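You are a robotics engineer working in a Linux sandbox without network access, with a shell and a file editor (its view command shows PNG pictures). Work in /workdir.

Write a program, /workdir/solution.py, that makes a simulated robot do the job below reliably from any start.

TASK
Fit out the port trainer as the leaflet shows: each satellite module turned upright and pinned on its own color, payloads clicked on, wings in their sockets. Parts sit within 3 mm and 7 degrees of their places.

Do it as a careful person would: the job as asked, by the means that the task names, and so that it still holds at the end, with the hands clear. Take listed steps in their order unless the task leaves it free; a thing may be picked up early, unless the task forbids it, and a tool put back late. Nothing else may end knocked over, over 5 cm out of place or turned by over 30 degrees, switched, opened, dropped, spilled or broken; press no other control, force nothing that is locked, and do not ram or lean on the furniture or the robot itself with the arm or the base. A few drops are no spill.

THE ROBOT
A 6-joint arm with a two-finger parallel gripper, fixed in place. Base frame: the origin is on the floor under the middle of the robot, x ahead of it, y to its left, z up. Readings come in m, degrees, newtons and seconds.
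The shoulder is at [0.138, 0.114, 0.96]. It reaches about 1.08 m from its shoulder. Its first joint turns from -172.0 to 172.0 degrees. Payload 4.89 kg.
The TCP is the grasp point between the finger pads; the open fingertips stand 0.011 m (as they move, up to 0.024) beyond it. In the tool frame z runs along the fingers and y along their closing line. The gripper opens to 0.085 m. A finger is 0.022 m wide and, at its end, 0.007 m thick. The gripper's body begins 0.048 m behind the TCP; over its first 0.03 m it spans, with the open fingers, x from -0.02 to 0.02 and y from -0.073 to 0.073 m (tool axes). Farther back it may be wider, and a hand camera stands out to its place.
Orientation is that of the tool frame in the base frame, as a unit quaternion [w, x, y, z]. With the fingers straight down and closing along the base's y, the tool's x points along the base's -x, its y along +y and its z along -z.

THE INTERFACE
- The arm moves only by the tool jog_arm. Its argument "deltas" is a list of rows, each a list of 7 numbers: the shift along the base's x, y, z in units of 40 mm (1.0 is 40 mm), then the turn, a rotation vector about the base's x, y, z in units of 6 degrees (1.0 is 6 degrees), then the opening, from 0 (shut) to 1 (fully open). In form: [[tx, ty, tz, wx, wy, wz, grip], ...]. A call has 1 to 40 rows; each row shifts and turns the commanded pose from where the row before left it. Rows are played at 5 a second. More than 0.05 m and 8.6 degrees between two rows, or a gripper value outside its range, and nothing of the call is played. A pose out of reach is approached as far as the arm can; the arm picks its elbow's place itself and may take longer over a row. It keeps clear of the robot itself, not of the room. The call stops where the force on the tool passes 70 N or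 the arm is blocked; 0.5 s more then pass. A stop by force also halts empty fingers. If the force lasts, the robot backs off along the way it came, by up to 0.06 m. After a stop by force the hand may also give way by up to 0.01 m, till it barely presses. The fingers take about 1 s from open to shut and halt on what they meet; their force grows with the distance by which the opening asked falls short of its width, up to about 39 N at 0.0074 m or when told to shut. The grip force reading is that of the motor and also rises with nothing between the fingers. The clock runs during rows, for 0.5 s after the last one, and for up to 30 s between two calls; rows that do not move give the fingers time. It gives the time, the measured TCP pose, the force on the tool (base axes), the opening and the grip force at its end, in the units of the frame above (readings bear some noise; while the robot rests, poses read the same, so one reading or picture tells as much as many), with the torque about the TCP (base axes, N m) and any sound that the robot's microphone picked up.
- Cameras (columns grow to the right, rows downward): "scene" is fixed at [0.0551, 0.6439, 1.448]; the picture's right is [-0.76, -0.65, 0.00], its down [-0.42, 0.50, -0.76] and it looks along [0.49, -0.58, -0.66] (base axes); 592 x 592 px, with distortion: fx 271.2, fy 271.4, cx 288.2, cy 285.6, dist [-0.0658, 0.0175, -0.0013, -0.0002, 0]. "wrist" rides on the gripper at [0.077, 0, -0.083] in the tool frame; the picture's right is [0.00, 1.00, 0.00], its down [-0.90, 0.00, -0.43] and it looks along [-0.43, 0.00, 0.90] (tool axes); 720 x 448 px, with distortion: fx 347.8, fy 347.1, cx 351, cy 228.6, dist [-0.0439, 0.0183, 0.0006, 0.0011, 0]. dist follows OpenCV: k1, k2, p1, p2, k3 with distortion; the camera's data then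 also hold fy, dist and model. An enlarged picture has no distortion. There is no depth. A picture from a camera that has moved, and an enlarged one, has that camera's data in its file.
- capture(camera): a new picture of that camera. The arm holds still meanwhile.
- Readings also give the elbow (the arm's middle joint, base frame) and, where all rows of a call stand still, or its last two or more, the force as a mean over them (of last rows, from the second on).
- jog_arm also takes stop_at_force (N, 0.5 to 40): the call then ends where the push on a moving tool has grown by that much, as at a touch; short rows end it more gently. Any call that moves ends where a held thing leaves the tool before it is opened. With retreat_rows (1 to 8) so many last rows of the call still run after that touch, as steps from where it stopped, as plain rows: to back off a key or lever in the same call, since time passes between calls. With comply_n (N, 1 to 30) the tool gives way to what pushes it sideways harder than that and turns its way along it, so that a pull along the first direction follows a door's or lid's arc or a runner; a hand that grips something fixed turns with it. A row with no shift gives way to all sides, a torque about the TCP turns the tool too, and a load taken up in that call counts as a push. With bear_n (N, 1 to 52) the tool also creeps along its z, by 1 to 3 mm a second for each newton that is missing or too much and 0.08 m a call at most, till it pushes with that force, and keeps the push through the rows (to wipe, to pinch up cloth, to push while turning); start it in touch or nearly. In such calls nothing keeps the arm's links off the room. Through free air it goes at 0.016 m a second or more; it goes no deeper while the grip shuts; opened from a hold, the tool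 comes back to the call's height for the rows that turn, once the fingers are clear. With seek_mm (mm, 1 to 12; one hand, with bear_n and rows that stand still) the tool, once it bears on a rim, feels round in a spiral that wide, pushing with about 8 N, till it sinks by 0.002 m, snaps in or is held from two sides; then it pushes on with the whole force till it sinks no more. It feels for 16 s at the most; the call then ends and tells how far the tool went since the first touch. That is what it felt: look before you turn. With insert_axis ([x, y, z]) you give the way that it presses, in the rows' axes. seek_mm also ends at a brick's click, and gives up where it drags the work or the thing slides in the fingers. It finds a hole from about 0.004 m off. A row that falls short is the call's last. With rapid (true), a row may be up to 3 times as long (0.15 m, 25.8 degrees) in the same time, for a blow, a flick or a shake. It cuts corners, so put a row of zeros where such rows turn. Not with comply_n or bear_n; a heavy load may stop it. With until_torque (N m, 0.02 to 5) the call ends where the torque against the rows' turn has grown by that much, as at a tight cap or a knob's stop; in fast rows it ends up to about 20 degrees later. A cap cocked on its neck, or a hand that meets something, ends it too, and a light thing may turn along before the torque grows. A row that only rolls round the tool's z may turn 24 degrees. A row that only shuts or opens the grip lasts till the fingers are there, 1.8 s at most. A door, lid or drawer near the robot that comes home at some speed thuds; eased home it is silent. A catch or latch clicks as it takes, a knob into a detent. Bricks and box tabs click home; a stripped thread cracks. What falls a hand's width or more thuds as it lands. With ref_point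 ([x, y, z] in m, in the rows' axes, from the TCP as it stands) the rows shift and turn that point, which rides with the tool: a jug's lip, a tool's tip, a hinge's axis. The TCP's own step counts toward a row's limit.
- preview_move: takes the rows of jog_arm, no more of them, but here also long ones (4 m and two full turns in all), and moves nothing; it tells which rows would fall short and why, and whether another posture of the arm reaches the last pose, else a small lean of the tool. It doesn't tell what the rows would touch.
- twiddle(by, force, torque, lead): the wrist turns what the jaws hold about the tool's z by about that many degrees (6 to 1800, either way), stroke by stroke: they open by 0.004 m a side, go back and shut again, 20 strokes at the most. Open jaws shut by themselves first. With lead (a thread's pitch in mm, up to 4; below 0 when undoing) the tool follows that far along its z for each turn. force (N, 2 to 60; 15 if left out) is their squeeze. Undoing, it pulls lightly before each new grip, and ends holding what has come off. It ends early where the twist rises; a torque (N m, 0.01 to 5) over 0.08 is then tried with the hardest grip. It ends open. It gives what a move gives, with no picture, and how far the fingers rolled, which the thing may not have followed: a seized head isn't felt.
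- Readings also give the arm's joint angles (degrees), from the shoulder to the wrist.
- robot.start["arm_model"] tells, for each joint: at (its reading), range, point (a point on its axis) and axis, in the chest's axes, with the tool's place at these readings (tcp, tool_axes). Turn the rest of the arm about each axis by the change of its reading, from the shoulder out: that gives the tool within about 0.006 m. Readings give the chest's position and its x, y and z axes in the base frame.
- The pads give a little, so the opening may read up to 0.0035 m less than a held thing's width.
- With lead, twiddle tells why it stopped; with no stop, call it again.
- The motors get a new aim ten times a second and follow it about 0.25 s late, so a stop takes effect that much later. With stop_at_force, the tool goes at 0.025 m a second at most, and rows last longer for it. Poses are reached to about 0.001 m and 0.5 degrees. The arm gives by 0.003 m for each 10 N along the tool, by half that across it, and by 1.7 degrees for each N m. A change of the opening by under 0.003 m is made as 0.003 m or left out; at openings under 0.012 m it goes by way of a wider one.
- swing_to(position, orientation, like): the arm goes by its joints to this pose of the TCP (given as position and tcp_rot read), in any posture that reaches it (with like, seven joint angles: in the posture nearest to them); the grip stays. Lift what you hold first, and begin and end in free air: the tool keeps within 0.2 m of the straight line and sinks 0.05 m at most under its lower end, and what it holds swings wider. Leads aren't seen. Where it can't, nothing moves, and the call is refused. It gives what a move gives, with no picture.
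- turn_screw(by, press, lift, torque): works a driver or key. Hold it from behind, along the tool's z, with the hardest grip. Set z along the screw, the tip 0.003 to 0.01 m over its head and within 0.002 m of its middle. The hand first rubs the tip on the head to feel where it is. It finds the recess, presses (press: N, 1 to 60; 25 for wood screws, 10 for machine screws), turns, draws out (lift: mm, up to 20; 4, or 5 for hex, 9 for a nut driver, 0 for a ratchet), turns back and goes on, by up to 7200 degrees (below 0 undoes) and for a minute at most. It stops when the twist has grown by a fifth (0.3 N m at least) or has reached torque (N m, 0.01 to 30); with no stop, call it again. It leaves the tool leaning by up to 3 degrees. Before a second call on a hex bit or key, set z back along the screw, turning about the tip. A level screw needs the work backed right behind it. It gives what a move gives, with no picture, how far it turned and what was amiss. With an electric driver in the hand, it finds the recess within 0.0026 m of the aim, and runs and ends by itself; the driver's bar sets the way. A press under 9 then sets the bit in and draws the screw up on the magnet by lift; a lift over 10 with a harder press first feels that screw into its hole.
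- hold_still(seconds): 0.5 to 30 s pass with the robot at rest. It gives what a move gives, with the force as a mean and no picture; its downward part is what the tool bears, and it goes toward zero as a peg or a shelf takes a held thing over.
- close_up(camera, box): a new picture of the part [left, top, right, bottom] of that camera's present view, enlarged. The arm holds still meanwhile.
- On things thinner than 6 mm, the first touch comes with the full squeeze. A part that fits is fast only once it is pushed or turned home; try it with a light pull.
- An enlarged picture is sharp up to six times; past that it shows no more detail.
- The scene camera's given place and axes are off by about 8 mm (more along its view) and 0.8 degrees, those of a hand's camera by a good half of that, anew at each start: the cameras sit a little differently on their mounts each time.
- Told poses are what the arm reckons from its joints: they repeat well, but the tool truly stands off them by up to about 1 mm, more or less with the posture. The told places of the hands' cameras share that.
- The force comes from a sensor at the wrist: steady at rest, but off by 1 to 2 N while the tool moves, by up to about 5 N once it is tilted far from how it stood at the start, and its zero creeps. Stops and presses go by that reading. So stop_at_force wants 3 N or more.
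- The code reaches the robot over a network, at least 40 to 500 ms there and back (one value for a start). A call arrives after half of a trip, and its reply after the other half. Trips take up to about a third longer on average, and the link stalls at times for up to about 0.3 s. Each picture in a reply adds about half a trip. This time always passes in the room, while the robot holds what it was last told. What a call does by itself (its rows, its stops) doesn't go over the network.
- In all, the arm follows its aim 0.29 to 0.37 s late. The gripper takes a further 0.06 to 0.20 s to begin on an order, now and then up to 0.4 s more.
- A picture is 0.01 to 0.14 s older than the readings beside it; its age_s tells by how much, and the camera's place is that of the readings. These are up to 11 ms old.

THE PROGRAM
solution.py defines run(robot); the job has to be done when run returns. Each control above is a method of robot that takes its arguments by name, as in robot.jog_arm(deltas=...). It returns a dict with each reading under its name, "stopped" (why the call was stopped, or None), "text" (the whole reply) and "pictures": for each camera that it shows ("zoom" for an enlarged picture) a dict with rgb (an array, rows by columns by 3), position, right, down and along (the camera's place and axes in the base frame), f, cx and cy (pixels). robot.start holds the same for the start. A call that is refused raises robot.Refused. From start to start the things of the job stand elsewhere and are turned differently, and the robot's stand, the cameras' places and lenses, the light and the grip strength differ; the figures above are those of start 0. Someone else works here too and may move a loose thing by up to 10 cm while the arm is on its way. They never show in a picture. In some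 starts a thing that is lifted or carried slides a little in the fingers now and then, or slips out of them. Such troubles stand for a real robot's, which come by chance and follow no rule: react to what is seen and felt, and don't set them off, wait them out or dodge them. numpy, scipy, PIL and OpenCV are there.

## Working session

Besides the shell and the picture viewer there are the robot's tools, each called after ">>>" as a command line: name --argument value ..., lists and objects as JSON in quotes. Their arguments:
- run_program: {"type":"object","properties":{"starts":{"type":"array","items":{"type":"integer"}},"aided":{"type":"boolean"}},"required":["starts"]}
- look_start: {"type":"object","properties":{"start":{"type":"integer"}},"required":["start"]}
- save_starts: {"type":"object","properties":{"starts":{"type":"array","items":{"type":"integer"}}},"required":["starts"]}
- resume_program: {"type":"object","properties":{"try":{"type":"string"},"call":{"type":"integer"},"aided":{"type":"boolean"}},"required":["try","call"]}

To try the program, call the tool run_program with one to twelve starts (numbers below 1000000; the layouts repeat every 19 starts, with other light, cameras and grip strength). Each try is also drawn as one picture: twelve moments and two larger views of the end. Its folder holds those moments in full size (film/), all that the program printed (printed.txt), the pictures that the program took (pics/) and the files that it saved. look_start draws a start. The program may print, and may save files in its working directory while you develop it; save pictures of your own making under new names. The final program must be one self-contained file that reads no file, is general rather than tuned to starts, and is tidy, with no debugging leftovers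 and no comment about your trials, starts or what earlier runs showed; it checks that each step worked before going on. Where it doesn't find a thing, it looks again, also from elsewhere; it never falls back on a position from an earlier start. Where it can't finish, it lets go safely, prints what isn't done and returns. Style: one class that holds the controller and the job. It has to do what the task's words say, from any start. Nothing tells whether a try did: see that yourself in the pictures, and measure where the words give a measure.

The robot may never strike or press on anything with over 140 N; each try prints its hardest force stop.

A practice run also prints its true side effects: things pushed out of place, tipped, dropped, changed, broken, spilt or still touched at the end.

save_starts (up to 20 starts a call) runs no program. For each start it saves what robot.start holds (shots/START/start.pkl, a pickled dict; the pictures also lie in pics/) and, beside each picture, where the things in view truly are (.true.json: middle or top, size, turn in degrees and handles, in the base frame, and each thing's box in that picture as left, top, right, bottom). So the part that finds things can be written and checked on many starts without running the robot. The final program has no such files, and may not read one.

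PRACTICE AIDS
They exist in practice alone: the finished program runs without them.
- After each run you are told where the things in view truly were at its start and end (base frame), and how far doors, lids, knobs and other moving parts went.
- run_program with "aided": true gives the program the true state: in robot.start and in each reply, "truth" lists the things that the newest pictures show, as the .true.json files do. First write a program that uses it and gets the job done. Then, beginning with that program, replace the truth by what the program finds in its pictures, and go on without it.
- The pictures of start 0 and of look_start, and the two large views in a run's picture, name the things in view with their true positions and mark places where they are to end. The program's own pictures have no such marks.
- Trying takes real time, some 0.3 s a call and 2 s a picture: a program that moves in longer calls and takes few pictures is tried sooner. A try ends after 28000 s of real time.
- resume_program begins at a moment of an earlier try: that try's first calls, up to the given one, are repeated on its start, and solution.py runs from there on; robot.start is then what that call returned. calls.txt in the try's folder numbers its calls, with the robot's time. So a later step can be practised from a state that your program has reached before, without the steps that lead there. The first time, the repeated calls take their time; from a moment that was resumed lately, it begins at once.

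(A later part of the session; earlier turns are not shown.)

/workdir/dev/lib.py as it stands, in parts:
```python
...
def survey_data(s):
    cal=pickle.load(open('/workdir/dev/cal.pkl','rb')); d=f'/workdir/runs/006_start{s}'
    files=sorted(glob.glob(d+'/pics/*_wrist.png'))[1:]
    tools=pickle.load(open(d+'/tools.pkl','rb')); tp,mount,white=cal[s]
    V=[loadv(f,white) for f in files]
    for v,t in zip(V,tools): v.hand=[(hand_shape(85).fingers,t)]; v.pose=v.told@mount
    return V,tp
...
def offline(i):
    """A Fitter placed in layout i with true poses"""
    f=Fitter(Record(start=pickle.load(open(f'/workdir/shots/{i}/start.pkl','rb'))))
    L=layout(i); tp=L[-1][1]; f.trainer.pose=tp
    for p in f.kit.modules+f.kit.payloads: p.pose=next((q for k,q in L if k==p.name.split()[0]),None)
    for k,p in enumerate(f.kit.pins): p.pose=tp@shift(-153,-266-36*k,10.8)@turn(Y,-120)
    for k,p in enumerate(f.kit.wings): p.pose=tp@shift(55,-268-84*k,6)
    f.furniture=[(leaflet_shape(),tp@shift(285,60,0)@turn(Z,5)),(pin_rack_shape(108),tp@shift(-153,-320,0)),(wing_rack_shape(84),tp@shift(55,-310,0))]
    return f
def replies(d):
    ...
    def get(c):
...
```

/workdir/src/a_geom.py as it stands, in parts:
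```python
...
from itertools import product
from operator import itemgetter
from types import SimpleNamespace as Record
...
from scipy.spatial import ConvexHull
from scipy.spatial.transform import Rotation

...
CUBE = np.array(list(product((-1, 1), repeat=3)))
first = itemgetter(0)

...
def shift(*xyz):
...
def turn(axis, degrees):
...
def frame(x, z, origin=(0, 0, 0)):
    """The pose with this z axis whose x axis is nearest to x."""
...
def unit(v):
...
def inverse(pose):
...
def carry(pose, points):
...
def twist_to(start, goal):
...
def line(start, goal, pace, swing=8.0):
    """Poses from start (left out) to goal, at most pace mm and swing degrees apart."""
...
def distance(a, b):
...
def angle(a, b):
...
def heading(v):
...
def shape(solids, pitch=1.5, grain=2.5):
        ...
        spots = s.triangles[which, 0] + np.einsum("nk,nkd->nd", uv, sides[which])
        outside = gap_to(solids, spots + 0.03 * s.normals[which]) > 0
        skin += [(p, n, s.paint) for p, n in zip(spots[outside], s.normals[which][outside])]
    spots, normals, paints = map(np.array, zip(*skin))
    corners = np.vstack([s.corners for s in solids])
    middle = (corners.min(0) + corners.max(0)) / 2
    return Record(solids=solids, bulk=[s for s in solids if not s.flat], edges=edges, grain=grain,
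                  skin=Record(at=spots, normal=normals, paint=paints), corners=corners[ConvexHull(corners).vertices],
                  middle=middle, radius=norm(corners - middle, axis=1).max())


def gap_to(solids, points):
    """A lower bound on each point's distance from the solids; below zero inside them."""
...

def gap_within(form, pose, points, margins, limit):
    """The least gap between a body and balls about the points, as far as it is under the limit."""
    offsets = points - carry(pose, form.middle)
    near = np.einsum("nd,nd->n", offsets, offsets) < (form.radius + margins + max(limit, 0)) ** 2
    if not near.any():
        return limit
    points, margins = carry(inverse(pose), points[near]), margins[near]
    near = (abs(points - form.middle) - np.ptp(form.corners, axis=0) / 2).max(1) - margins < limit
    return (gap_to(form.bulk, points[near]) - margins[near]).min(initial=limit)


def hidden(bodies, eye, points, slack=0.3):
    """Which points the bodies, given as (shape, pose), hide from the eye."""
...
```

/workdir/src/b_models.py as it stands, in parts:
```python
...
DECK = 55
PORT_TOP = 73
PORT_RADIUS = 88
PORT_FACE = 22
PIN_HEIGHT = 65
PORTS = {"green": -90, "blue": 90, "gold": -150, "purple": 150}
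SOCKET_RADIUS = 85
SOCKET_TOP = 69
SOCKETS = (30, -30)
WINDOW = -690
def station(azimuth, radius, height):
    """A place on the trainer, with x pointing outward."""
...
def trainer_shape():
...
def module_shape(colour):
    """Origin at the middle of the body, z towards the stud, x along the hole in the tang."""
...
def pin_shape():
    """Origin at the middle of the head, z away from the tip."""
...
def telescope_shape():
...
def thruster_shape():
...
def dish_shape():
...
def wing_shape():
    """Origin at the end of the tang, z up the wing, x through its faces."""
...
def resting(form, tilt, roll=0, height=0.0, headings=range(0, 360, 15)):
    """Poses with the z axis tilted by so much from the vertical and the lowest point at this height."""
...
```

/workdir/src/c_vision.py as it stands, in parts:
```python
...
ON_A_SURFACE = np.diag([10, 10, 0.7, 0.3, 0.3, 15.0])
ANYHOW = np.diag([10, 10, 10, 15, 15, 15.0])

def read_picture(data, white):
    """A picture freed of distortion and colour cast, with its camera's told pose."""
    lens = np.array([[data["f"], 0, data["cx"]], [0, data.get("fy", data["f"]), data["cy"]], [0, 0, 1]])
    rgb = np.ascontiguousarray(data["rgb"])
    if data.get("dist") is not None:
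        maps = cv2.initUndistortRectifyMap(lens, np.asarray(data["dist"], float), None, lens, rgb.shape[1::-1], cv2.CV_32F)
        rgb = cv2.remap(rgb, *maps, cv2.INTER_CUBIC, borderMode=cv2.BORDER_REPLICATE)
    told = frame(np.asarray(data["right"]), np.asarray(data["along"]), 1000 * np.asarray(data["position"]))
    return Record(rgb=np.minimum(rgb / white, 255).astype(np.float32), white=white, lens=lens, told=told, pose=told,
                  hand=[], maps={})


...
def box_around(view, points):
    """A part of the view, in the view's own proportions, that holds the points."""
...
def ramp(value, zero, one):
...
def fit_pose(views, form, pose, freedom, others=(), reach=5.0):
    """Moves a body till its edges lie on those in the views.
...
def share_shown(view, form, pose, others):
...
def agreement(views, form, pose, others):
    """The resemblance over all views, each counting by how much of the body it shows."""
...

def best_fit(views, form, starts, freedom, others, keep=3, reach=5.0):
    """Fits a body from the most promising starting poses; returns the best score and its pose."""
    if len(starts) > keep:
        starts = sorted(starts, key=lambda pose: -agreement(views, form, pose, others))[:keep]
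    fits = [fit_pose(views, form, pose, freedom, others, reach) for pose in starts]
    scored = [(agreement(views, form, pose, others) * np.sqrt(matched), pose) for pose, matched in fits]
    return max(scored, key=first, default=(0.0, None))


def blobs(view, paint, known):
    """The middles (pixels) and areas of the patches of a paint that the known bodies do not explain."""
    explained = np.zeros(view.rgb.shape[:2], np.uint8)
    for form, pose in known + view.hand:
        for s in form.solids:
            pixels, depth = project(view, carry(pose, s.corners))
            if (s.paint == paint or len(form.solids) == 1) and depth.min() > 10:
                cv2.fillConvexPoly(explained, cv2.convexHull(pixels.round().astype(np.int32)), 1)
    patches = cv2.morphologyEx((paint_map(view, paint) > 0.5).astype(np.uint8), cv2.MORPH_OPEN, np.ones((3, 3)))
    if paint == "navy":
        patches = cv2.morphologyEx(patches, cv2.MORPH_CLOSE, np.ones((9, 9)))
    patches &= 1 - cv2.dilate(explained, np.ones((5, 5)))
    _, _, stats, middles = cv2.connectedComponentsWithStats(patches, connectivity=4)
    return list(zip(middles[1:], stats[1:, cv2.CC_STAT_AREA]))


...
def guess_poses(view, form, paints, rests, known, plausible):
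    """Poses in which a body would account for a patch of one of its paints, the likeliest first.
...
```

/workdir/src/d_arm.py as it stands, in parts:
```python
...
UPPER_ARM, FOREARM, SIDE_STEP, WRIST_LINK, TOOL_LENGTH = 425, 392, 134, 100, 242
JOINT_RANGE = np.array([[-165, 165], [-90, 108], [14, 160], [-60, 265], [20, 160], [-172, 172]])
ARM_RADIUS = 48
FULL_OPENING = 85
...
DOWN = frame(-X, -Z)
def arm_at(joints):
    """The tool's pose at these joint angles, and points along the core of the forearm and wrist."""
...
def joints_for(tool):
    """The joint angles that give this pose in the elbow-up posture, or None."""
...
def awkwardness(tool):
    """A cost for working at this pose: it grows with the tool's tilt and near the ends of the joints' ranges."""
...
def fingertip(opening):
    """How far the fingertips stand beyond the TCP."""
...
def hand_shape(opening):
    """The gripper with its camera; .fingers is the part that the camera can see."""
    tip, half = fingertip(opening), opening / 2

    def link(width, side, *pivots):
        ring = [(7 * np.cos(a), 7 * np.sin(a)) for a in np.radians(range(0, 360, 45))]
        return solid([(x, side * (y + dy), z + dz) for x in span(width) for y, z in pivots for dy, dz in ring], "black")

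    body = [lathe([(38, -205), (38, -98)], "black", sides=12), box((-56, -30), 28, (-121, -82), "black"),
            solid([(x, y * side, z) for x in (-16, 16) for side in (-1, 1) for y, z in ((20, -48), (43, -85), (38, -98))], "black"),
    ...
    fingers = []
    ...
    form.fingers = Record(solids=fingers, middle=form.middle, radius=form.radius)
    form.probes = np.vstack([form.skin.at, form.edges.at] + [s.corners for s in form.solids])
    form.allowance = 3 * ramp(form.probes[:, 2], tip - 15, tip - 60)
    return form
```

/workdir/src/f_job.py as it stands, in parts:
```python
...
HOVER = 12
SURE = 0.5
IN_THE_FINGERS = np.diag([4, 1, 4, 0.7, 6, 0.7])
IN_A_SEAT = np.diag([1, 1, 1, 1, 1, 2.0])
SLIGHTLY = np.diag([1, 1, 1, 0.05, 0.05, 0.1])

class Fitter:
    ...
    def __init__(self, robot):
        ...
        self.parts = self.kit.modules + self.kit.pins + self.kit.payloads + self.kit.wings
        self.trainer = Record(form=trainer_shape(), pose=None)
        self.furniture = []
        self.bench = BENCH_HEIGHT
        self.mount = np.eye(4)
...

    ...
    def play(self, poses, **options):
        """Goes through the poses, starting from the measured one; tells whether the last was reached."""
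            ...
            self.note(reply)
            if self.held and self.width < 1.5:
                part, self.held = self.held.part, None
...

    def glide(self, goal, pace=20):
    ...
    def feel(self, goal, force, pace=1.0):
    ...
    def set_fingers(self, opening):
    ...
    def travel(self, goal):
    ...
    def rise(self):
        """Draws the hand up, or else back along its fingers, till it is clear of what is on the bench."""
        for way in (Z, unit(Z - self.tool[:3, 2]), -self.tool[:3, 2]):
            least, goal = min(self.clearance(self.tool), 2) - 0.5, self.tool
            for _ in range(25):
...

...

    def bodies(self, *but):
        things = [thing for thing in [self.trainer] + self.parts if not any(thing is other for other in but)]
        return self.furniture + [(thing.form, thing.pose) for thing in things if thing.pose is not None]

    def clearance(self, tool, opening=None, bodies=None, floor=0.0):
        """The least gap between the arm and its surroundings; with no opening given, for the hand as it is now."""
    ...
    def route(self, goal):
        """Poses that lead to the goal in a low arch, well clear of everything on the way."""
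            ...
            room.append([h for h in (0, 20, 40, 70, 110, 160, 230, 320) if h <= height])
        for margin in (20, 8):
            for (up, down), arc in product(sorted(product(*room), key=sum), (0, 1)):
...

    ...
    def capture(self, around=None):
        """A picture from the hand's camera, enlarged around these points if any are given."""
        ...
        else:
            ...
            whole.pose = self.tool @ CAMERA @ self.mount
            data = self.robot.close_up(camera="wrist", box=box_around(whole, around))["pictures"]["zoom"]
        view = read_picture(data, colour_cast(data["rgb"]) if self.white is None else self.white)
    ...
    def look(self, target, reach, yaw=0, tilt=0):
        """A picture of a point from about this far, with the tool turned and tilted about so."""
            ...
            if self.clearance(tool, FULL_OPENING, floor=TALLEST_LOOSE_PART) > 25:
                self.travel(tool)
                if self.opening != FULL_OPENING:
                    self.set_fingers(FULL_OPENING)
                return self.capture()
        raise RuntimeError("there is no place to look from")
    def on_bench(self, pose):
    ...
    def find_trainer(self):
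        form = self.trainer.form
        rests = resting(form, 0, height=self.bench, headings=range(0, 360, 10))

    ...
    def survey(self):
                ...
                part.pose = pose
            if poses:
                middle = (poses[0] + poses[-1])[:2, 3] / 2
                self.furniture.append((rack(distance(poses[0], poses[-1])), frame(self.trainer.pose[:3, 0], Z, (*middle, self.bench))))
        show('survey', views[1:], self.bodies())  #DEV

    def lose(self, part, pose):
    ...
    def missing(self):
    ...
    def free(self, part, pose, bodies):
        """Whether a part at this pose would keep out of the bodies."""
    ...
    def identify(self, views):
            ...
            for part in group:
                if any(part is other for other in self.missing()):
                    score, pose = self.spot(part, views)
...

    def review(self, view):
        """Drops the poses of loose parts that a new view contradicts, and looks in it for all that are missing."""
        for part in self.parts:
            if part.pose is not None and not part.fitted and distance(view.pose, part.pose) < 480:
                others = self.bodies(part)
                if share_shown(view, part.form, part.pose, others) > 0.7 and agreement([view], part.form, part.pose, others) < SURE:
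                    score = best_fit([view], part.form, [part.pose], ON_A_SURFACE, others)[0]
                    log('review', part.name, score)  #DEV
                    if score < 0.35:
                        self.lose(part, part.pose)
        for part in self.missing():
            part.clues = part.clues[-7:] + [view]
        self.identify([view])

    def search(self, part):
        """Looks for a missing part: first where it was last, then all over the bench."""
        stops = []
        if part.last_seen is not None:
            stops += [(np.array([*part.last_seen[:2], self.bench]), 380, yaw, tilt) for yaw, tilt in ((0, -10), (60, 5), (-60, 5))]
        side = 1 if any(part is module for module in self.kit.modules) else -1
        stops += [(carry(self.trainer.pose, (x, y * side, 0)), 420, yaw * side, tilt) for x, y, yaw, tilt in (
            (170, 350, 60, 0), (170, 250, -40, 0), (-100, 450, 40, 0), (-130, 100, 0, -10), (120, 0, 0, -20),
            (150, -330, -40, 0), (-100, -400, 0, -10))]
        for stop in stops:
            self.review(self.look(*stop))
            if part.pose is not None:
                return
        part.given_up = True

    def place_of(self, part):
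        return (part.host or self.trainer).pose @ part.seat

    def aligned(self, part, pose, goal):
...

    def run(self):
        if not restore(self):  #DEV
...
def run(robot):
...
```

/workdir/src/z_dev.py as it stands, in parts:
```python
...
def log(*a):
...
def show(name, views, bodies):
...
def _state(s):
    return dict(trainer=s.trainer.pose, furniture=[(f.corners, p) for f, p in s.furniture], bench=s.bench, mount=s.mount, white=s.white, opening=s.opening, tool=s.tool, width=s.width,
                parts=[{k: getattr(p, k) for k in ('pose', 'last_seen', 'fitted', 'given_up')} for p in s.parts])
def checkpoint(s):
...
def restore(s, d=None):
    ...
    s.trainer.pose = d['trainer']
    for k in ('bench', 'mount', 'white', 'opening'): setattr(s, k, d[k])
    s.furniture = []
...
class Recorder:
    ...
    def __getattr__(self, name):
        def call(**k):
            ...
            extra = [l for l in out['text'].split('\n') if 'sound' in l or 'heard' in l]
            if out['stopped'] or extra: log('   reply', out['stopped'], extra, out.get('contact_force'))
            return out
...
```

```bash
cd /workdir && export OMP_NUM_THREADS=1 OPENBLAS_NUM_THREADS=1 && printf 'runs\nshots\npics\nstart0\n__pycache__\n' > .gitignore && git add -A >/dev/null && git -c user.name=a -c user.email=a@b commit -qm first && cat > dev/ed.py <<'EOF'
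import re
class Ed:
    def __init__(s,f): s.f='/workdir/src/'+f; s.t=open(s.f).read()
    def rep(s,a,b):
        assert s.t.count(a)==1,(s.t.count(a),a); s.t=s.t.replace(a,b); return s
    def fn(s,name,new):
        "replace a function or method"
        m=re.search(r'^( *)def %s\(.*?(?=^\s*\n^ {0,%d}\S|\Z)'%(name,0 if re.search(r'^def %s\('%name,s.t,re.M) and not new.startswith(' ') else 4),s.t,re.M|re.S); assert m,name
        s.t=s.t[:m.start()]+new+s.t[m.end():] if new.strip() else s.t[:m.start()]+s.t[m.end():].lstrip('\n'); return s
    def __enter__(s): return s
    def __exit__(s,e,*a):
        if e is None: open(s.f,'w').write(s.t)
EOF
python - <<'EOF'
import sys; sys.path.insert(0,'/workdir/dev')
from ed import Ed
with Ed('a_geom.py') as e:
    e.rep('from scipy.spatial.transform','from scipy.spatial.distance import cdist\nfrom scipy.spatial.transform')
    e.rep("middle=middle, radius=norm(corners - middle, axis=1).max())\n\n\ndef gap_to","middle=middle, radius=norm(corners - middle, axis=1).max(), extent=np.ptp(corners, axis=0) / 2,\n                  probes=np.vstack([corners, at, spots]))\n\n\ndef gap_to")
    e.fn('gap_within','''def gap_within(form, pose, points, radii, limit):
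    """The least gap between a body and balls about the points, as far as it is under the limit."""
    offsets = points - carry(pose, form.middle)
    near = np.einsum("nd,nd->n", offsets, offsets) < (form.radius + radii + max(limit, 0)) ** 2
    if not near.any():
        return limit
    points, radii = carry(inverse(pose), points[near]), radii[near]
    near = (abs(points - form.middle) - form.extent).max(1) - radii < limit
    points, radii = points[near], radii[near]
    gaps = gap_to(form.bulk, points)
    large = (radii > 10) & (gaps > 0)
    gaps[large] = cdist(points[large], form.probes).min(1)
    return (gaps - radii).min(initial=limit)
''')
with Ed('d_arm.py') as e:
    e.rep('[14, 160]','[7, 162]').rep('ARM_RADIUS = 48','ARM_RADIUS = 46')
    e.rep("    form.probes = np.vstack([form.skin.at, form.edges.at] + [s.corners for s in form.solids])\n","")
with Ed('c_vision.py') as e:
    e.rep("if (s.paint == paint or len(form.solids) == 1) and depth.min() > 10:","if paint in s.paint and depth.min() > 10:")
    e.fn('best_fit','''def best_fit(views, form, starts, freedom, others, keep=3, reach=5.0, doubt=lambda pose: 0):
    """Fits a body from the most promising starting poses; returns the best score, less the doubt, and its pose."""
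    if len(starts) > keep:
        starts = sorted(starts, key=lambda pose: doubt(pose) - agreement(views, form, pose, others))[:keep]
    fits = [fit_pose(views, form, pose, freedom, others, reach) for pose in starts]
    scored = [(agreement(views, form, pose, others) * np.sqrt(matched) - doubt(pose), pose) for pose, matched in fits]
    return max(scored, key=first, default=(0.0, None))
''')
EOF
cat > src/e_parts.py <<'EOF'


# ---------------------------------------------------------------- the parts, and how to hold them

LEANS = range(-165, 181, 15)
HALF_TURNS = [turn(Z, 0), turn(Z, 180)]
ANY_TURN = [turn(Z, roll) for roll in range(0, 360, 10)]


def new_hold(width, centre, depth, lean, risk=0.0, fitting=None, spare=14, aside=0.0):
    """A grip across the y axis of a frame (centre) on the part, with the tool leaning from that frame's z axis.

    The fingertips reach depth beyond the centre. With a negative lean the camera is on the side of the part's
    leading end. Risk is the cost of carrying by this hold, and fitting that of inserting by it.
    """
    if fitting is None:
        fitting = (lean / 60) ** 2 + 1.5 * ramp(lean, 10, 40) if abs(lean) <= 75 else np.inf
    tool = centre @ turn(Y, lean) @ DOWN @ shift(aside, 0, depth - fingertip(width))
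    return Record(tool=tool, width=width, opening=round(width + spare), risk=risk, fitting=fitting,
                  lean=lean,  #DEV
                  )


def new_seat(pose, host=None, depth=0, press=3, left_out=0):
    """A place for a part: on a host, or in the base frame. It goes in by depth along its -z, pressed so hard (N).

    The fingers bring it to within left_out of that place.
    """
    return Record(pose=pose, host=host, depth=depth, press=press, left_out=left_out)


def new_part(name, form, paints, turns, holds, seat, rests, racked=()):
    """Turns are the part's symmetries, rests its poses on a level surface, and racked those in its rack."""
    return Record(name=name, form=form, paints=paints, turns=turns, holds=holds, seat=seat, rests=rests, racked=list(racked),
                  pose=None, last_seen=None, clues=[], fitted=False, given_up=False)


def module(colour, trainer):
    form = module_shape(colour)
    holds = [new_hold(width, turn(Z, side), depth, lean, risk, spare=spare) for lean in LEANS
             for width, side in ((50.5, 0), (34.5, 90)) for depth, spare, risk in ((9, 14, 0), (3, 10, 1), (-5, 7, 2.5))]
    holds += [new_hold(74, shift(0, 0, -4) @ turn(X, 90), 7, lean, 3, np.inf, 11) for lean in LEANS]
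    seat = new_seat(station(PORTS[colour], PORT_RADIUS, PORT_TOP + 25), trainer, 16, 12)
    return new_part(colour + " module", form, [colour], HALF_TURNS, holds, seat, resting(form, 90) + resting(form, 90, 90))


def pin(colour, form, trainer):
    holds = [new_hold(16, np.eye(4), 5, lean * way, abs(lean - 100) / 30, 0 if 90 <= lean * way <= 105 else np.inf, 6, 3.5 * way)
             for lean in (60, 75, 90, 100, 105, 120, 135, 150) for way in (1, -1)]
    seat = new_seat(station(PORTS[colour], PORT_RADIUS + PORT_FACE + 8, PIN_HEIGHT) @ turn(Y, 90), trainer, 43, 14, 20)
    rests = resting(form, 90) + resting(form, 81) + resting(form, 180)
    return new_part(colour + " pin", form, ["red"], ANY_TURN, holds, seat, rests, resting(form, 120))


def payload(name, form, paints, tilts, width, height, host):
    holds = [new_hold(width, shift(0, 0, height), depth, lean, risk, spare=spare) for lean in [*LEANS, -52, -38]
             for depth, spare, risk in ((16, 14, 0), (10, 12, 0.7), (4, 8, 2))]
    rests = [pose for tilt in tilts for pose in resting(form, tilt)]
    return new_part(name, form, paints, ANY_TURN, holds, new_seat(shift(0, 0, 25), host, 8, 27), rests)


def wing(name, azimuth, form, trainer):
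    holds = [new_hold(50, shift(0, 0, 110), 12, lean) for lean in range(-45, 46, 15)]
    for lean, (height, bite, risk) in product((-120, -90, -75, -60, -45, -30, 30, 45, 60, 75, 90, 120),
                                              ((42, 4.4, 3), (42, 10, 2), (70, 10, 1), (100, 10, 1))):
        corner_beyond_plate = (bite - 10.3 * abs(np.cos(np.radians(lean)))) / abs(np.sin(np.radians(lean)))
        holds.append(new_hold(50, shift(0, 0, height), corner_beyond_plate, lean, risk))
    holds += [new_hold(4, shift(0, 0, 100) @ turn(Z, 90), 0, lean, 4, spare=18) for lean in range(-135, 136, 15)]
    seat = new_seat(station(azimuth, SOCKET_RADIUS, SOCKET_TOP - 12), trainer, 12, 25)
    return new_part(name, form, ["navy"], HALF_TURNS, holds, seat, resting(form, 92.9), resting(form, 0, height=6, round_part=False))


def kit():
    """The trainer and the groups of parts, each in the order of the leaflet."""
    trainer = Record(name="trainer", form=trainer_shape(), pose=None)
    green, blue, gold, purple = (module(colour, trainer) for colour in PORTS)
    pin_form, wing_form = pin_shape(), wing_shape()
    return Record(trainer=trainer, modules=[green, blue, gold, purple],
                  pins=[pin(colour, pin_form, trainer) for colour in PORTS],
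                  payloads=[payload("telescope", telescope_shape(), ["green", "white"], (0, 90, 180), 23, 40, green),
                            payload("thruster", thruster_shape(), ["gold", "black"], (0, 83.2, 180), 34, 41, gold),
                            payload("dish", dish_shape(), ["white", "navy"], (0, 67.6, 152.4), 50, 32, blue)],
                  wings=[wing("left wing", SOCKETS[0], wing_form, trainer), wing("right wing", SOCKETS[1], wing_form, trainer)])
EOF
python - <<'EOF'
import sys; sys.path.insert(0,'/workdir/dev')
from ed import Ed
with Ed('b_models.py') as e:
    e.fn('resting','''def resting(form, tilt, roll=0, height=0.0, round_part=True):
    """Poses at every heading, with the z axis tilted by so much from the vertical and the lowest point at this height."""
    attitude = turn(Y, tilt) @ turn(Z, roll)
    lowered = shift(0, 0, height - carry(attitude, form.corners)[:, 2].min()) @ attitude
    return [turn(Z, yaw) @ lowered for yaw in range(0, 1 if round_part and tilt % 180 == 0 else 360, 15)]
''')
with Ed('f_job.py') as e:
    e.rep("IN_THE_FINGERS = np.diag([4, 1, 4, 0.7, 6, 0.7])\n","")
    e.rep("self.trainer = Record(form=trainer_shape(), pose=None)\n        self.furniture = []\n","self.trainer = self.kit.trainer\n        self.furniture = []\n        self.wing_slots = []\n")
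    e.rep("rests = resting(form, 0, height=self.bench, headings=range(0, 360, 10))","rests = [shift(0, 0, self.bench) @ roll for roll in ANY_TURN]")
    e.rep('if self.held and self.width < 1.5:','if self.held and (self.width < 1 or "left the tool" in (reply["stopped"] or "")):')
    e.fn('bodies','''    def bodies(self, *but):
        things = [thing for thing in [self.trainer] + self.parts if thing.pose is not None and thing not in but]
        return self.furniture + [(thing.form, thing.pose) for thing in things]
''')
    e.fn('clearance','''    def clearance(self, tool, opening=None, bodies=None, load=None, floor=0.0):
        """The least gap between the arm and its surroundings; with no opening given, for the hand as it is now."""
        joints = joints_for(tool)
        if joints is None:
            return -np.inf
        if opening is None:
            opening, load = max(self.opening, self.width), self.held
        hand, core = hand_shape(round(opening)), arm_at(joints)[1]
        carried = carry(load.at, np.vstack([load.part.form.corners, load.part.form.probes[::9]])) if load else np.empty((0, 3))
        points = np.vstack([carry(tool, hand.probes), core, carry(tool, carried)])
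        radii = np.concatenate([hand.allowance, np.full(len(core), ARM_RADIUS), np.zeros(len(carried))])
        gap = min((points[:, 2] - radii).min() - self.bench - floor + 1, 30)
        if self.trainer.pose is not None:
            gap = min(gap, (carry(inverse(self.trainer.pose), points)[:, 1] - radii).min() - WINDOW)
        for form, pose in self.bodies() if bodies is None else bodies:
            gap = gap_within(form, pose, points, radii, gap)
        return gap
''')
    e.rep("for margin in (20, 8):","for margin in (20, 9, 3):")
    e.rep('''            if poses:
                middle''','''            if poses:
                middle''').rep('''        show('survey',''','''        self.wing_slots = [part.pose for part in self.kit.wings if part.pose is not None]
        show('survey',''')
    e.fn('spot','''    def spot(self, part, views, askew=False):
        """The likeliest pose of a missing part that these views suggest, judged by all its clues.

        It is sought resting on the bench or the trainer's deck, or askew: at any slant and height near where it was last.
        """
        others, starts = self.bodies(), []
        if askew:
            rolls = [0] if part.turns is ANY_TURN else range(0, 180, 30)
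            rests = [pose for tilt in range(10, 180, 20) for roll in rolls
                     for pose in resting(part.form, tilt, roll, self.bench + 15)[::1 if abs(tilt - 90) < 50 else 2]]
        else:
            rests = [shift(0, 0, self.bench + level) @ rest for level in (0, DECK) for rest in part.rests + part.racked]
        for view in views:
            def plausible(pose):
                if askew:
                    return norm(pose[:2, 3] - part.last_seen[:2]) < 220
                on_deck = carry(pose, part.form.corners)[:, 2].min() > self.bench + DECK / 2
                return (self.on_bench(pose) and on_deck == (norm((pose - self.trainer.pose)[:2, 3]) < 125)
                        and not hidden(self.furniture[:1], view.pose[:3, 3], pose[None, :3, 3])[0])

            for score, pose in guess_poses(view, part.form, part.paints, rests, others, plausible)[:8]:
                sight = (view.pose - pose)[:3, 3]
                starts += [shift(sight * up / sight[2]) @ pose for up in (range(-15, 66, 8) if askew else [0]) if score > 0.25]
        starts = [pose for pose in starts if self.free(part, shift(0, 0, 6 if askew else 3) @ pose, others)]
        if askew:
            return best_fit(part.clues, part.form, starts, ANYHOW, others, 6, 8)
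        return best_fit(part.clues, part.form, starts, ON_A_SURFACE, others)
''')
    e.rep("if any(part is other for other in self.missing()):","if part in self.missing():")
    e.rep("side = 1 if any(part is module for module in self.kit.modules) else -1","side = 1 if part in self.kit.modules else -1")
    e.fn('review','''    def review(self, view):
        """Drops the poses of loose parts that a new view contradicts, and keeps it as a clue to all that are missing."""
        for part in self.parts:
            if part.pose is not None and not part.fitted and distance(view.pose, part.pose) < 480:
                others = self.bodies(part)
                if share_shown(view, part.form, part.pose, others) > 0.7 and agreement([view], part.form, part.pose, others) < SURE:
                    score = best_fit([view], part.form, [part.pose], ON_A_SURFACE, others)[0]
                    log('review', part.name, score)  #DEV
                    if score < 0.3:
                        self.lose(part, part.pose)
        for part in self.missing():
            part.clues = part.clues[-5:] + [view]
        return view

    def study(self, part, place):
        """Seeks a missing part near a place in pictures from three sides, however it lies."""
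        part.last_seen, part.clues = place, []
        views = [self.review(self.look(np.array([*place[:2], self.bench + 15]), 340, yaw, tilt))
                 for yaw, tilt in ((0, -20), (55, 5), (-55, 5))]
        score, pose = self.spot(part, views)
        freed = best_fit(views, part.form, [] if pose is None else [pose], ANYHOW, self.bodies())
        log('study', part.name, score, pose, 'freed', *freed)  #DEV
        if max(score, freed[0]) < 0.65:
            freed = max(freed, self.spot(part, views, askew=True), key=first)
            log('   askew', *freed)  #DEV
        if freed[0] > score + 0.04:
            score, pose = freed
        show('study', views, [(part.form, pose)] * (pose is not None) + self.bodies())  #DEV
        if score > 0.42:
            part.pose, part.clues = pose, []
''')
    e.fn('search','''    def search(self, part):
        """Looks for a missing part: first where it was last, then all over the bench."""
        tried = []
        if part.last_seen is not None:
            tried.append(part.last_seen)
            self.study(part, part.last_seen)
        side = 1 if part in self.kit.modules else -1
        stops = [(carry(self.trainer.pose, (x, y * side, 0)), 420, yaw * side, tilt) for x, y, yaw, tilt in SEARCH_STOPS]
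        for stop in sorted(stops, key=lambda stop: norm(stop[0] - tried[0]) if tried else 0):
            if part.pose is not None:
                return
            score, pose = self.spot(part, [self.review(self.look(*stop))])
            log('search', part.name, score, pose)  #DEV
            if score > 0.3 and all(norm(pose[:2, 3] - place[:2]) > 60 for place in tried):
                tried.append(pose[:3, 3])
                self.study(part, pose[:3, 3])
        part.given_up = part.pose is None
''')
    e.rep("SLIGHTLY = ","""SEARCH_STOPS = ((170, 380, 50, 0), (170, 230, -40, 0), (-100, 470, 30, 0), (-100, 250, 0, -10), (-130, 0, 0, -10),
                (120, 0, 0, -20), (150, -330, -30, 0), (-100, -400, 0, -10))
SLIGHTLY = """)
    a=e.t.index('    def place_of(self'); b=e.t.index('    def run(self):')
    e.t=e.t[:a]+'''    def place_of(self, seat):
        return seat.host.pose @ seat.pose if seat.host else seat.pose

    def aligned(self, part, pose, goal):
        """The goal, turned within the part's symmetry to be nearest to the pose."""
        if part.turns is ANY_TURN:
            return frame(pose[:3, 0], goal[:3, 2], goal[:3, 3])
        return max((goal @ roll for roll in part.turns), key=lambda option: option[:3, 0] @ pose[:3, 0])

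    def misfit(self, part):
        """How far a part is off the line into its seat, how far out along it, and by what angle it is turned."""
        seat = self.aligned(part, part.pose, self.place_of(part.seat))
        miss = twist_to(np.eye(4), inverse(seat) @ part.pose)
        return norm(miss[:2]), miss[2], norm(miss[3:])

    def seated(self, part):
        aside, out, turned = self.misfit(part)
        return np.hypot(aside, out) < 2.2 and turned < 5

    # ------------------------------------------------------------ planning

    def standoff(self, tool):
        """Where the hand waits before it reaches for this pose."""
        return tool @ shift(0, 0, -68 / max(-tool[2, 2], 0.5))

    def stance(self, part, pose, out, hold, bodies):
        """The cost and the tool pose of the best way to have the part at this pose by this hold, and to draw it out."""
        options = [(awkwardness(tool), tool) for tool in (pose @ roll @ hold.tool for roll in part.turns)]
        load, best = Record(part=part, at=inverse(hold.tool)), (np.inf, None)
        for cost, tool in sorted(options, key=first):
            if cost + 0.4 >= best[0] or cost == np.inf:
                break
            checks = [(tool, hold.width, None), (tool, hold.opening, None)]
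            checks += [(shift(out * far) @ tool, hold.width, load) for far in (28, 50, 72)]
            checks += [(step, hold.opening, None) for step in line(tool, self.standoff(tool), 18)]
            gap = np.inf
            for step, opening, carried in checks:
                gap = min(gap, self.clearance(step, opening, bodies, carried))
                if gap < 1.5 or cost + 5 / (gap + 1) >= best[0]:
                    break
            else:
                best = (cost + 5 / (gap + 1), tool)
        return best

    def way_out(self, seat):
        return self.place_of(seat)[:3, 2] if seat.depth else Z

    def carry_plan(self, part, source, target, bodies, memo):
        """The cheapest single hold that takes the part from one seat to another."""
        def stance(seat, hold):
            pose = self.place_of(seat) @ shift(0, 0, seat.left_out)
            key = (pose.tobytes(), id(hold))
            if key not in memo:
                memo[key] = self.stance(part, pose, self.way_out(seat), hold, bodies)
            return memo[key]

        best = Record(cost=np.inf)
        for cost, hold in sorted(((hold.risk + (hold.fitting if target.depth else 0), hold) for hold in part.holds), key=first):
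            if cost >= best.cost:
                break
            pick_cost, pick = stance(source, hold)
            if cost + pick_cost < best.cost:
                place_cost, place = stance(target, hold)
                if cost + pick_cost + place_cost < best.cost:
                    best = Record(cost=cost + pick_cost + place_cost, part=part, hold=hold, pick=pick, place=place, seat=target)
        return best

    def resting_places(self, part, near):
        """Groups of seats where the part can be left for a while, the roomiest and handiest first."""
        if part in self.kit.wings:
            taken = [wing.pose for wing in self.kit.wings if wing.pose is not None]
            yield [new_seat(slot, None, 12, 6) for slot in self.wing_slots if all(distance(slot, pose) > 10 for pose in taken)]
        spots = carry(self.trainer.pose, [(x, y, 0) for x in range(-170, 131, 30) for y in range(-540, 541, 30)])
        room = np.min([gap_to(form.bulk, carry(inverse(pose), spots + 10 * Z)) for form, pose in self.bodies(part)], axis=0)
        cost = -2 * np.minimum(room, 120) + 0.3 * norm(spots - near, axis=1) + (norm(spots[:, :2], axis=1) - 660) ** 2 / 400
        cost[room < 60] = np.inf
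        for _ in range(4):
            spot = spots[cost.argmin()]
            if cost.min() < np.inf:
                yield [new_seat(shift(spot) @ rest) for rest in part.rests if round(heading(rest[:3, 2])) % 30 == 0]
            cost[norm(spots - spot, axis=1) < 100] = np.inf

    def own_plan(self, part, bodies):
        """The next carry of the part itself: to its seat, or to a place where it can be gripped better."""
        here, memo = new_seat(part.pose), {}
        best = self.carry_plan(part, here, part.seat, bodies, memo)
        for rests in self.resting_places(part, part.pose[:3, 3]) if best.cost > 6 else ():
            for rest in rests:
                move = self.carry_plan(part, here, rest, bodies, memo)
                if move.cost + 3 < best.cost:
                    nearer_upright = angle(rest.pose[:3, 2], Z) < angle(part.pose[:3, 2], Z) - 30
                    onward = self.carry_plan(part, rest, part.seat, bodies, memo).cost
                    move.cost += 3 + min(onward, 30 if nearer_upright or distance(rest.pose, part.pose) > 120 else np.inf)
                    best = min(best, move, key=cost_of)
            if best.cost < 15:
                break
        return best

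    def plan(self, part):
        """The next carry for this part's sake: its own, or that of a loose part that is in the way."""
        best = self.own_plan(part, self.bodies(part))
        loose = [other for other in self.parts if other is not part and other.pose is not None and not other.fitted]
        for other in sorted(loose, key=lambda other: distance(other.pose, part.pose))[:5]:
            if best.cost < np.inf:
                break
            if self.own_plan(part, self.bodies(part, other)).cost < np.inf:
                here, bodies, memo = new_seat(other.pose), self.bodies(other), {}
                moves = [self.carry_plan(other, here, rest, bodies, memo) for rests in self.resting_places(other, other.pose[:3, 3])
                         for rest in rests if angle(rest.pose[:3, 2], Z) < angle(other.pose[:3, 2], Z) + 10 or other.racked
                         if min(distance(rest.pose, part.pose), distance(rest.pose, other.pose)) > 80]
                best = min(moves + [best], key=cost_of)
        if best.cost == np.inf:
            raise RuntimeError(f"the {part.name} cannot be gripped where it lies")
        return best

    # ------------------------------------------------------------ handling

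    def pick(self, plan):
        """Takes up the part, unless a last look shows that the plan no longer suits."""
        part, hold, planned = plan.part, plan.hold, plan.part.pose
        self.travel(self.standoff(plan.pick), hold.opening)
        view = self.capture()
        score, part.pose = best_fit([view], part.form, [planned], ON_A_SURFACE, self.bodies(part))
        log('pick', part.name, score, twist_to(planned, part.pose), part.pose)  #DEV
        show('pick', [view], [(part.form, part.pose)])  #DEV
        if score < 0.35:
            self.lose(part, planned)
        self.review(view)
        if any(other is part or not other.given_up for other in self.missing()):
            return
        tool = part.pose @ inverse(planned) @ plan.pick
        if min(self.clearance(step, hold.opening, self.bodies(part)) for step in line(self.tool, tool, 12)) < 0.5:
            log('not clear')  #DEV
            return
        if self.feel(tool @ shift(0, 0, -25), 8, 5) and self.feel(tool @ shift(0, 0, -5), 6, 4):
            self.feel(tool, 6, 2)
        reached = distance(self.tool, tool) < 3
        if reached:
            self.set_fingers(0)
        log('reached', twist_to(tool, self.tool), 'width', self.width)  #DEV
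        if not reached or not max(hold.width - 4.5, 1) < self.width < hold.width + 3:
            self.set_fingers(hold.opening)
            self.glide(self.standoff(tool))
            self.lose(part, part.pose)
            raise RuntimeError(f"the fingers did not close on the {part.name}")
        self.held = Record(part=part, plan=plan, at=inverse(self.tool) @ part.pose, down=-self.tool[2, :3])
        part.pose = None
        self.glide(shift(0, 0, 25) @ self.tool, 8)

    def sight_load(self, view):
        """Measures how the held part sits in the fingers, where its weight may have drawn it down."""
        held, others = self.held, self.bodies()
        form, expected, axes = held.part.form, self.tool @ held.at, self.tool[:3, :3].T
        freedom = np.vstack([np.diag([0.6, 1, 0.6, 0.7, 4, 0.7]) @ np.kron(np.eye(2), axes),
                             [[*(3 * way), 0, 0, 0] for way in (held.down @ axes, -Z)]])

        def doubt(pose):
            change = twist_to(expected, pose)
            return 0.003 * norm(change[:3]) + 0.008 * norm(change[3:])

        starts = [self.tool @ shift(slide * way + 12 * Z) @ turn(Y, tilt) @ shift(-12 * Z) @ held.at
                  for slide in (4, 8, 12, 17) for way in (held.down, -self.tool[2, :3]) for tilt in (0, -8, 8)]
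        score, pose = max(best_fit([view], form, [expected], freedom, others, doubt=doubt),
                          best_fit([view], form, starts, freedom, others, 2, doubt=doubt), key=first)
        log('load', held.part.name, score, twist_to(held.at, inverse(self.tool) @ pose), self.width)  #DEV
        show('load', [view], [(form, pose)] + others)  #DEV
        if score > 0.25:
            held.at = inverse(self.tool) @ pose

    def aim(self, seat):
        """The tool pose that seats the held part, from a picture of both the part and its seat."""
        part, host, goal = self.held.part, seat.host, self.place_of(seat)
        mouth = carry(goal, (part.form.corners[:, 2].min() + seat.depth) * Z) + CUBE * (8 if seat.left_out else 28)
        view = self.capture(np.vstack([carry(self.tool @ self.held.at, part.form.corners), mouth]))
        self.sight_load(view)
        pose = self.tool @ self.held.at
        if host:
            base, matched = fit_pose([view], host.form, host.pose, SLIGHTLY, self.bodies(host) + [(part.form, pose)], 2)
            log('host', matched, twist_to(host.pose, base))  #DEV
            if matched > 0.5 and distance(base, host.pose) < 2.5:
                goal = base @ seat.pose
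        return self.aligned(part, pose, goal) @ inverse(self.held.at)

    def release(self):
        held, self.held = self.held, None
        held.part.pose = self.tool @ held.at
        self.set_fingers(held.plan.hold.opening)
        self.glide(self.tool @ shift(0, 0, -50), 12)

    def put_down(self, plan):
        self.travel(shift(0, 0, 65) @ plan.place)
        tool = self.aim(plan.seat)
        if self.feel(shift(0, 0, 5) @ tool, 6, 5):
            self.feel(shift(0, 0, -3) @ tool, 3)
        self.release()

    def insert(self, plan):
        """Brings the held part before its seat, feels it in and presses it home."""
        seat, out = plan.seat, self.way_out(plan.seat)
        if seat.left_out:
            self.travel(shift(out * (seat.depth + 55 - seat.left_out) + 20 * Z) @ plan.place)
            self.sight_load(self.capture(carry(self.tool @ self.held.at, plan.part.form.corners) + 6 * CUBE[:, None]))
        self.travel(shift(out * (seat.depth + HOVER - seat.left_out)) @ plan.place)
        for offset in (0, 0, 1.5, -1.5, 3, -3):
            home = self.aim(seat)
            home = shift(offset * unit(np.cross(home[:3, 1], out))) @ home

            def short_by(gap):
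                return shift(out * gap) @ home

            def gap_left():
                return (self.tool - home)[:3, 3] @ out

            self.glide(short_by(seat.depth + 7), 4)
            if self.feel(short_by(seat.depth + 3), 6, 2):
                log('before', twist_to(short_by(seat.depth + 3), self.tool))  #DEV
                self.feel(short_by(seat.depth - 5), 8)
            log('entered', seat.depth - gap_left(), twist_to(short_by(gap_left()), self.tool))  #DEV
            if gap_left() < seat.depth - 2:
                self.feel(short_by(seat.left_out or -14), seat.press, 2 if seat.left_out else 1)
                log('pressed', gap_left(), twist_to(short_by(gap_left()), self.tool))  #DEV
                if gap_left() < seat.left_out + 2.5:
                    return self.release()
            self.glide(short_by(seat.depth + HOVER), 5)
        raise RuntimeError(f"the {plan.part.name} does not go in")

    def push_home(self, pin):
        """Pushes a pin in the rest of the way with the side of the shut fingers."""
        seat, out = self.place_of(pin.seat), self.way_out(pin.seat)
        home = frame(out, -Z, seat[:3, 3] + out * (8 + 11) + Z * (fingertip(0) - 6))
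        behind = shift(out * (self.misfit(pin)[1] + 8)) @ home
        self.travel(shift(35 * Z) @ behind, 0)
        if self.feel(behind, 8, 5) and self.feel(shift(out * 4) @ home, 25, 2.5):
            self.feel(shift(out * -8) @ home, pin.seat.press)
        log('pushed', twist_to(home, self.tool))  #DEV
        pin.pose = seat @ shift(0, 0, max((self.tool - home)[:3, 3] @ out, 0))
        back = shift(out * 8) @ self.tool
        self.play(line(self.tool, back, 3) + line(back, shift(45 * Z) @ back, 15))
        self.set_fingers(60)

    def check(self, part):
        """Looks whether a part that was just let go is in its seat."""
        seat = self.aligned(part, part.pose, self.place_of(part.seat))
        view, others = self.capture(carry(seat, part.form.corners) + 15 * CUBE[:, None]), self.bodies(part)
        score, part.pose = best_fit([view], part.form, [seat, seat @ shift(0, 0, 5)], in_a_seat(seat), others, reach=3)
        part.fitted = score > 0.25 and self.seated(part)
        log('check', part.name, score, self.misfit(part), part.fitted)  #DEV
        show('check', [view], [(part.form, part.pose)] + others)  #DEV
        if not part.fitted:
            self.lose(part, part.pose)

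    # ------------------------------------------------------------ the whole job

    def advance(self, part):
        """One carry on the part's way to its seat."""
        for other in self.missing():
            if other is part or not other.given_up:
                self.search(other)
        if part.pose is None:
            raise RuntimeError(f"the {part.name} is not in sight")
        aside, out, turned = self.misfit(part)
        part.fitted = self.seated(part)
        if part.fitted:
            return
        if not (part.seat.left_out and aside < 4 and out < part.seat.depth - 8 and turned < 10):
            plan = self.plan(part)
            log('PLAN', plan.part.name, plan.cost, 'lean', plan.hold.lean, plan.hold.width, plan.seat.depth, joints_for(plan.pick), joints_for(plan.place))  #DEV
            self.pick(plan)
            if not self.held:
                return
            (self.insert if plan.seat.depth else self.put_down)(plan)
            if plan.seat is not part.seat:
                return
        if part.seat.left_out:
            self.push_home(part)
        self.check(part)

    def fit(self, part):
        for _ in range(8):
            if part.fitted:
                return
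            checkpoint(self)  #DEV
            try:
                self.advance(part)
            except RuntimeError as trouble:
                print(f"Trying again: {trouble}.")
                log('TROUBLE', trouble)  #DEV
                if self.held or part.given_up:
                    raise
                self.rise()

'''+e.t[b:]
    e.fn('travel','''    def travel(self, goal, opening=None):
        """Goes to a pose by a clear way. The fingers narrow to the opening before, or widen to it after."""
        if opening is not None and opening < self.opening:
            self.set_fingers(opening)
        poses = self.route(goal)
        if poses is None or not self.play(poses):
            raise RuntimeError("the way is not clear")
        if opening is not None and opening > self.opening:
            self.set_fingers(opening)
''')
    e.rep('''                self.travel(tool)
                if self.opening != FULL_OPENING:
                    self.set_fingers(FULL_OPENING)
''','''                self.travel(tool, FULL_OPENING)
''')
    e.rep("IN_A_SEAT = np.diag([1, 1, 1, 1, 1, 2.0])\n","")
    e.rep("box=box_around(whole, around))","box=box_around(whole, around.reshape(-1, 3)))")
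with Ed('c_vision.py') as e:
    e.rep('''def read_picture(''','''def in_a_seat(seat):
    """The freedom of a part in its seat: mainly to stand proud of it."""
    return np.diag([0.5, 0.5, 2, 1, 1, 2]) @ np.kron(np.eye(2), seat[:3, :3].T)


def read_picture(''')
with Ed('a_geom.py') as e:
    e.rep('import itemgetter','import attrgetter, itemgetter').rep('first = itemgetter(0)','first, cost_of = itemgetter(0), attrgetter("cost")')
with Ed('z_dev.py') as e:
    e.rep("return dict(trainer=s.trainer.pose,","return dict(wing_slots=s.wing_slots, trainer=s.trainer.pose,").rep("('bench', 'mount', 'white', 'opening')","('bench', 'mount', 'white', 'opening', 'wing_slots')")
    e.rep("log('   reply', out['stopped'], extra, out.get('contact_force'))","log('   reply', (out['stopped'] or '').replace('the force on the tool changed by as much as was asked', 'FORCE').split(';')[0], extra)")
EOF
sed -i 's/^    return f$/    f.wing_slots=[p.pose for p in f.kit.wings]\n    return f/' dev/lib.py
cat >> dev/lib.py <<'EOF'
def dry(f,p,out):
    def go(goal):
        r=f.route(goal); f.tool=goal
        return 'NOROUTE' if r is None else ''
    for k in range(4):
        t=time.time()
        try: plan=f.plan(p)
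        except RuntimeError as e: out.append('FAIL '+p.name); p.pose=f.place_of(p.seat); p.fitted=True; return
        t=time.time()-t; q=plan.part; seat=plan.seat
        f.opening=f.width=plan.hold.opening; s=go(f.standoff(plan.pick))
        f.held=Record(part=q,plan=plan,at=inverse(plan.pick)@q.pose); q.pose=None; f.opening=0; f.width=plan.hold.width; f.tool=shift(0,0,25)@plan.pick
        if seat.left_out: s+=go(shift(f.way_out(seat)*(seat.depth+55-seat.left_out)+20*Z)@plan.place).title()
        s+=go(shift(f.way_out(seat)*(seat.depth+HOVER-seat.left_out))@plan.place if seat.depth else shift(0,0,65)@plan.place).lower()
        q.pose=f.place_of(seat); f.held=None; f.tool=plan.place@shift(0,0,-50); f.opening=f.width=plan.hold.opening
        out.append(f"{q.name[:2]+q.name.split()[-1][0]}{'' if seat.host else '>R' if seat.depth else '>'}:{plan.hold.lean}/{plan.cost:.1f}{s}"+(f'({t:.0f}s)' if t>3 else ''))
        if seat.host: q.fitted=True; return
    out.append('LOOP')
EOF
cat > dev/t_plan.py <<'EOF'
exec(open('/workdir/dev/lib.py').read())
for i in map(int,sys.argv[1:]):
    f=offline(i); out=[]; T=time.time()
    for p in f.parts: dry(f,p,out)
    print(i,' '.join(o for o in out if not(':100/2' in o and len(o)<12 or ':0/0' in o and len(o)<10)),f'{time.time()-T:.0f}s',flush=True)
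EOF
(python dev/t_plan.py 0 1 2 3 4 5 6 7 8 9 > /tmp/a.txt 2>&1 &  python dev/t_plan.py 10 11 12 13 14 15 16 17 18 > /tmp/b.txt 2>&1; wait); cat /tmp/a.txt /tmp/b.txt
```

```text
Traceback (most recent call last):
  File "/workdir/dev/t_plan.py", line 3, in <module>
    f=offline(i); out=[]; T=time.time()
  File "<string>", line 86, in offline
  File "/workdir/src/f_job.py", line 19, in __init__
    self.kit = kit()
               ~~~^^
  File "/workdir/src/e_parts.py", line 83, in kit
    wings=[wing("left wing", SOCKETS[0], wing_form, trainer), wing("right wing", SOCKETS[1], wing_form, trainer)])
           ~~~~^^^^^^^^^^^^^^^^^^^^^^^^^^^^^^^^^^^^^^^^^^^^^
  File "/workdir/src/e_parts.py", line 70, in wing
    return new_part(name, form, ["navy"], HALF_TURNS, holds, seat, resting(form, 92.9), resting(form, 0, height=6, round_part=False))
                                                                                        ~~~~~~~^^^^^^^^^^^^^^^^^^^^^^^^^^^^^^^^^^^^^
TypeError: resting() got an unexpected keyword argument 'round_part'
Traceback (most recent call last):
  File "/workdir/dev/t_plan.py", line 3, in <module>
    f=offline(i); out=[]; T=time.time()
  File "<string>", line 86, in offline
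  File "/workdir/src/f_job.py", line 19, in __init__
    self.kit = kit()
               ~~~^^
  File "/workdir/src/e_parts.py", line 83, in kit
    wings=[wing("left wing", SOCKETS[0], wing_form, trainer), wing("right wing", SOCKETS[1], wing_form, trainer)])
           ~~~~^^^^^^^^^^^^^^^^^^^^^^^^^^^^^^^^^^^^^^^^^^^^^
  File "/workdir/src/e_parts.py", line 70, in wing
    return new_part(name, form, ["navy"], HALF_TURNS, holds, seat, resting(form, 92.9), resting(form, 0, height=6, round_part=False))
                                                                                        ~~~~~~~^^^^^^^^^^^^^^^^^^^^^^^^^^^^^^^^^^^^^
TypeError: resting() got an unexpected keyword argument 'round_part'bash: git: command not found
Traceback (most recent call last):
  File "<stdin>", line 2, in <module>
ModuleNotFoundError: No module named 'ed'
Traceback (most recent call last):
  File "<stdin>", line 2, in <module>
ModuleNotFoundError: No module named 'ed'
```

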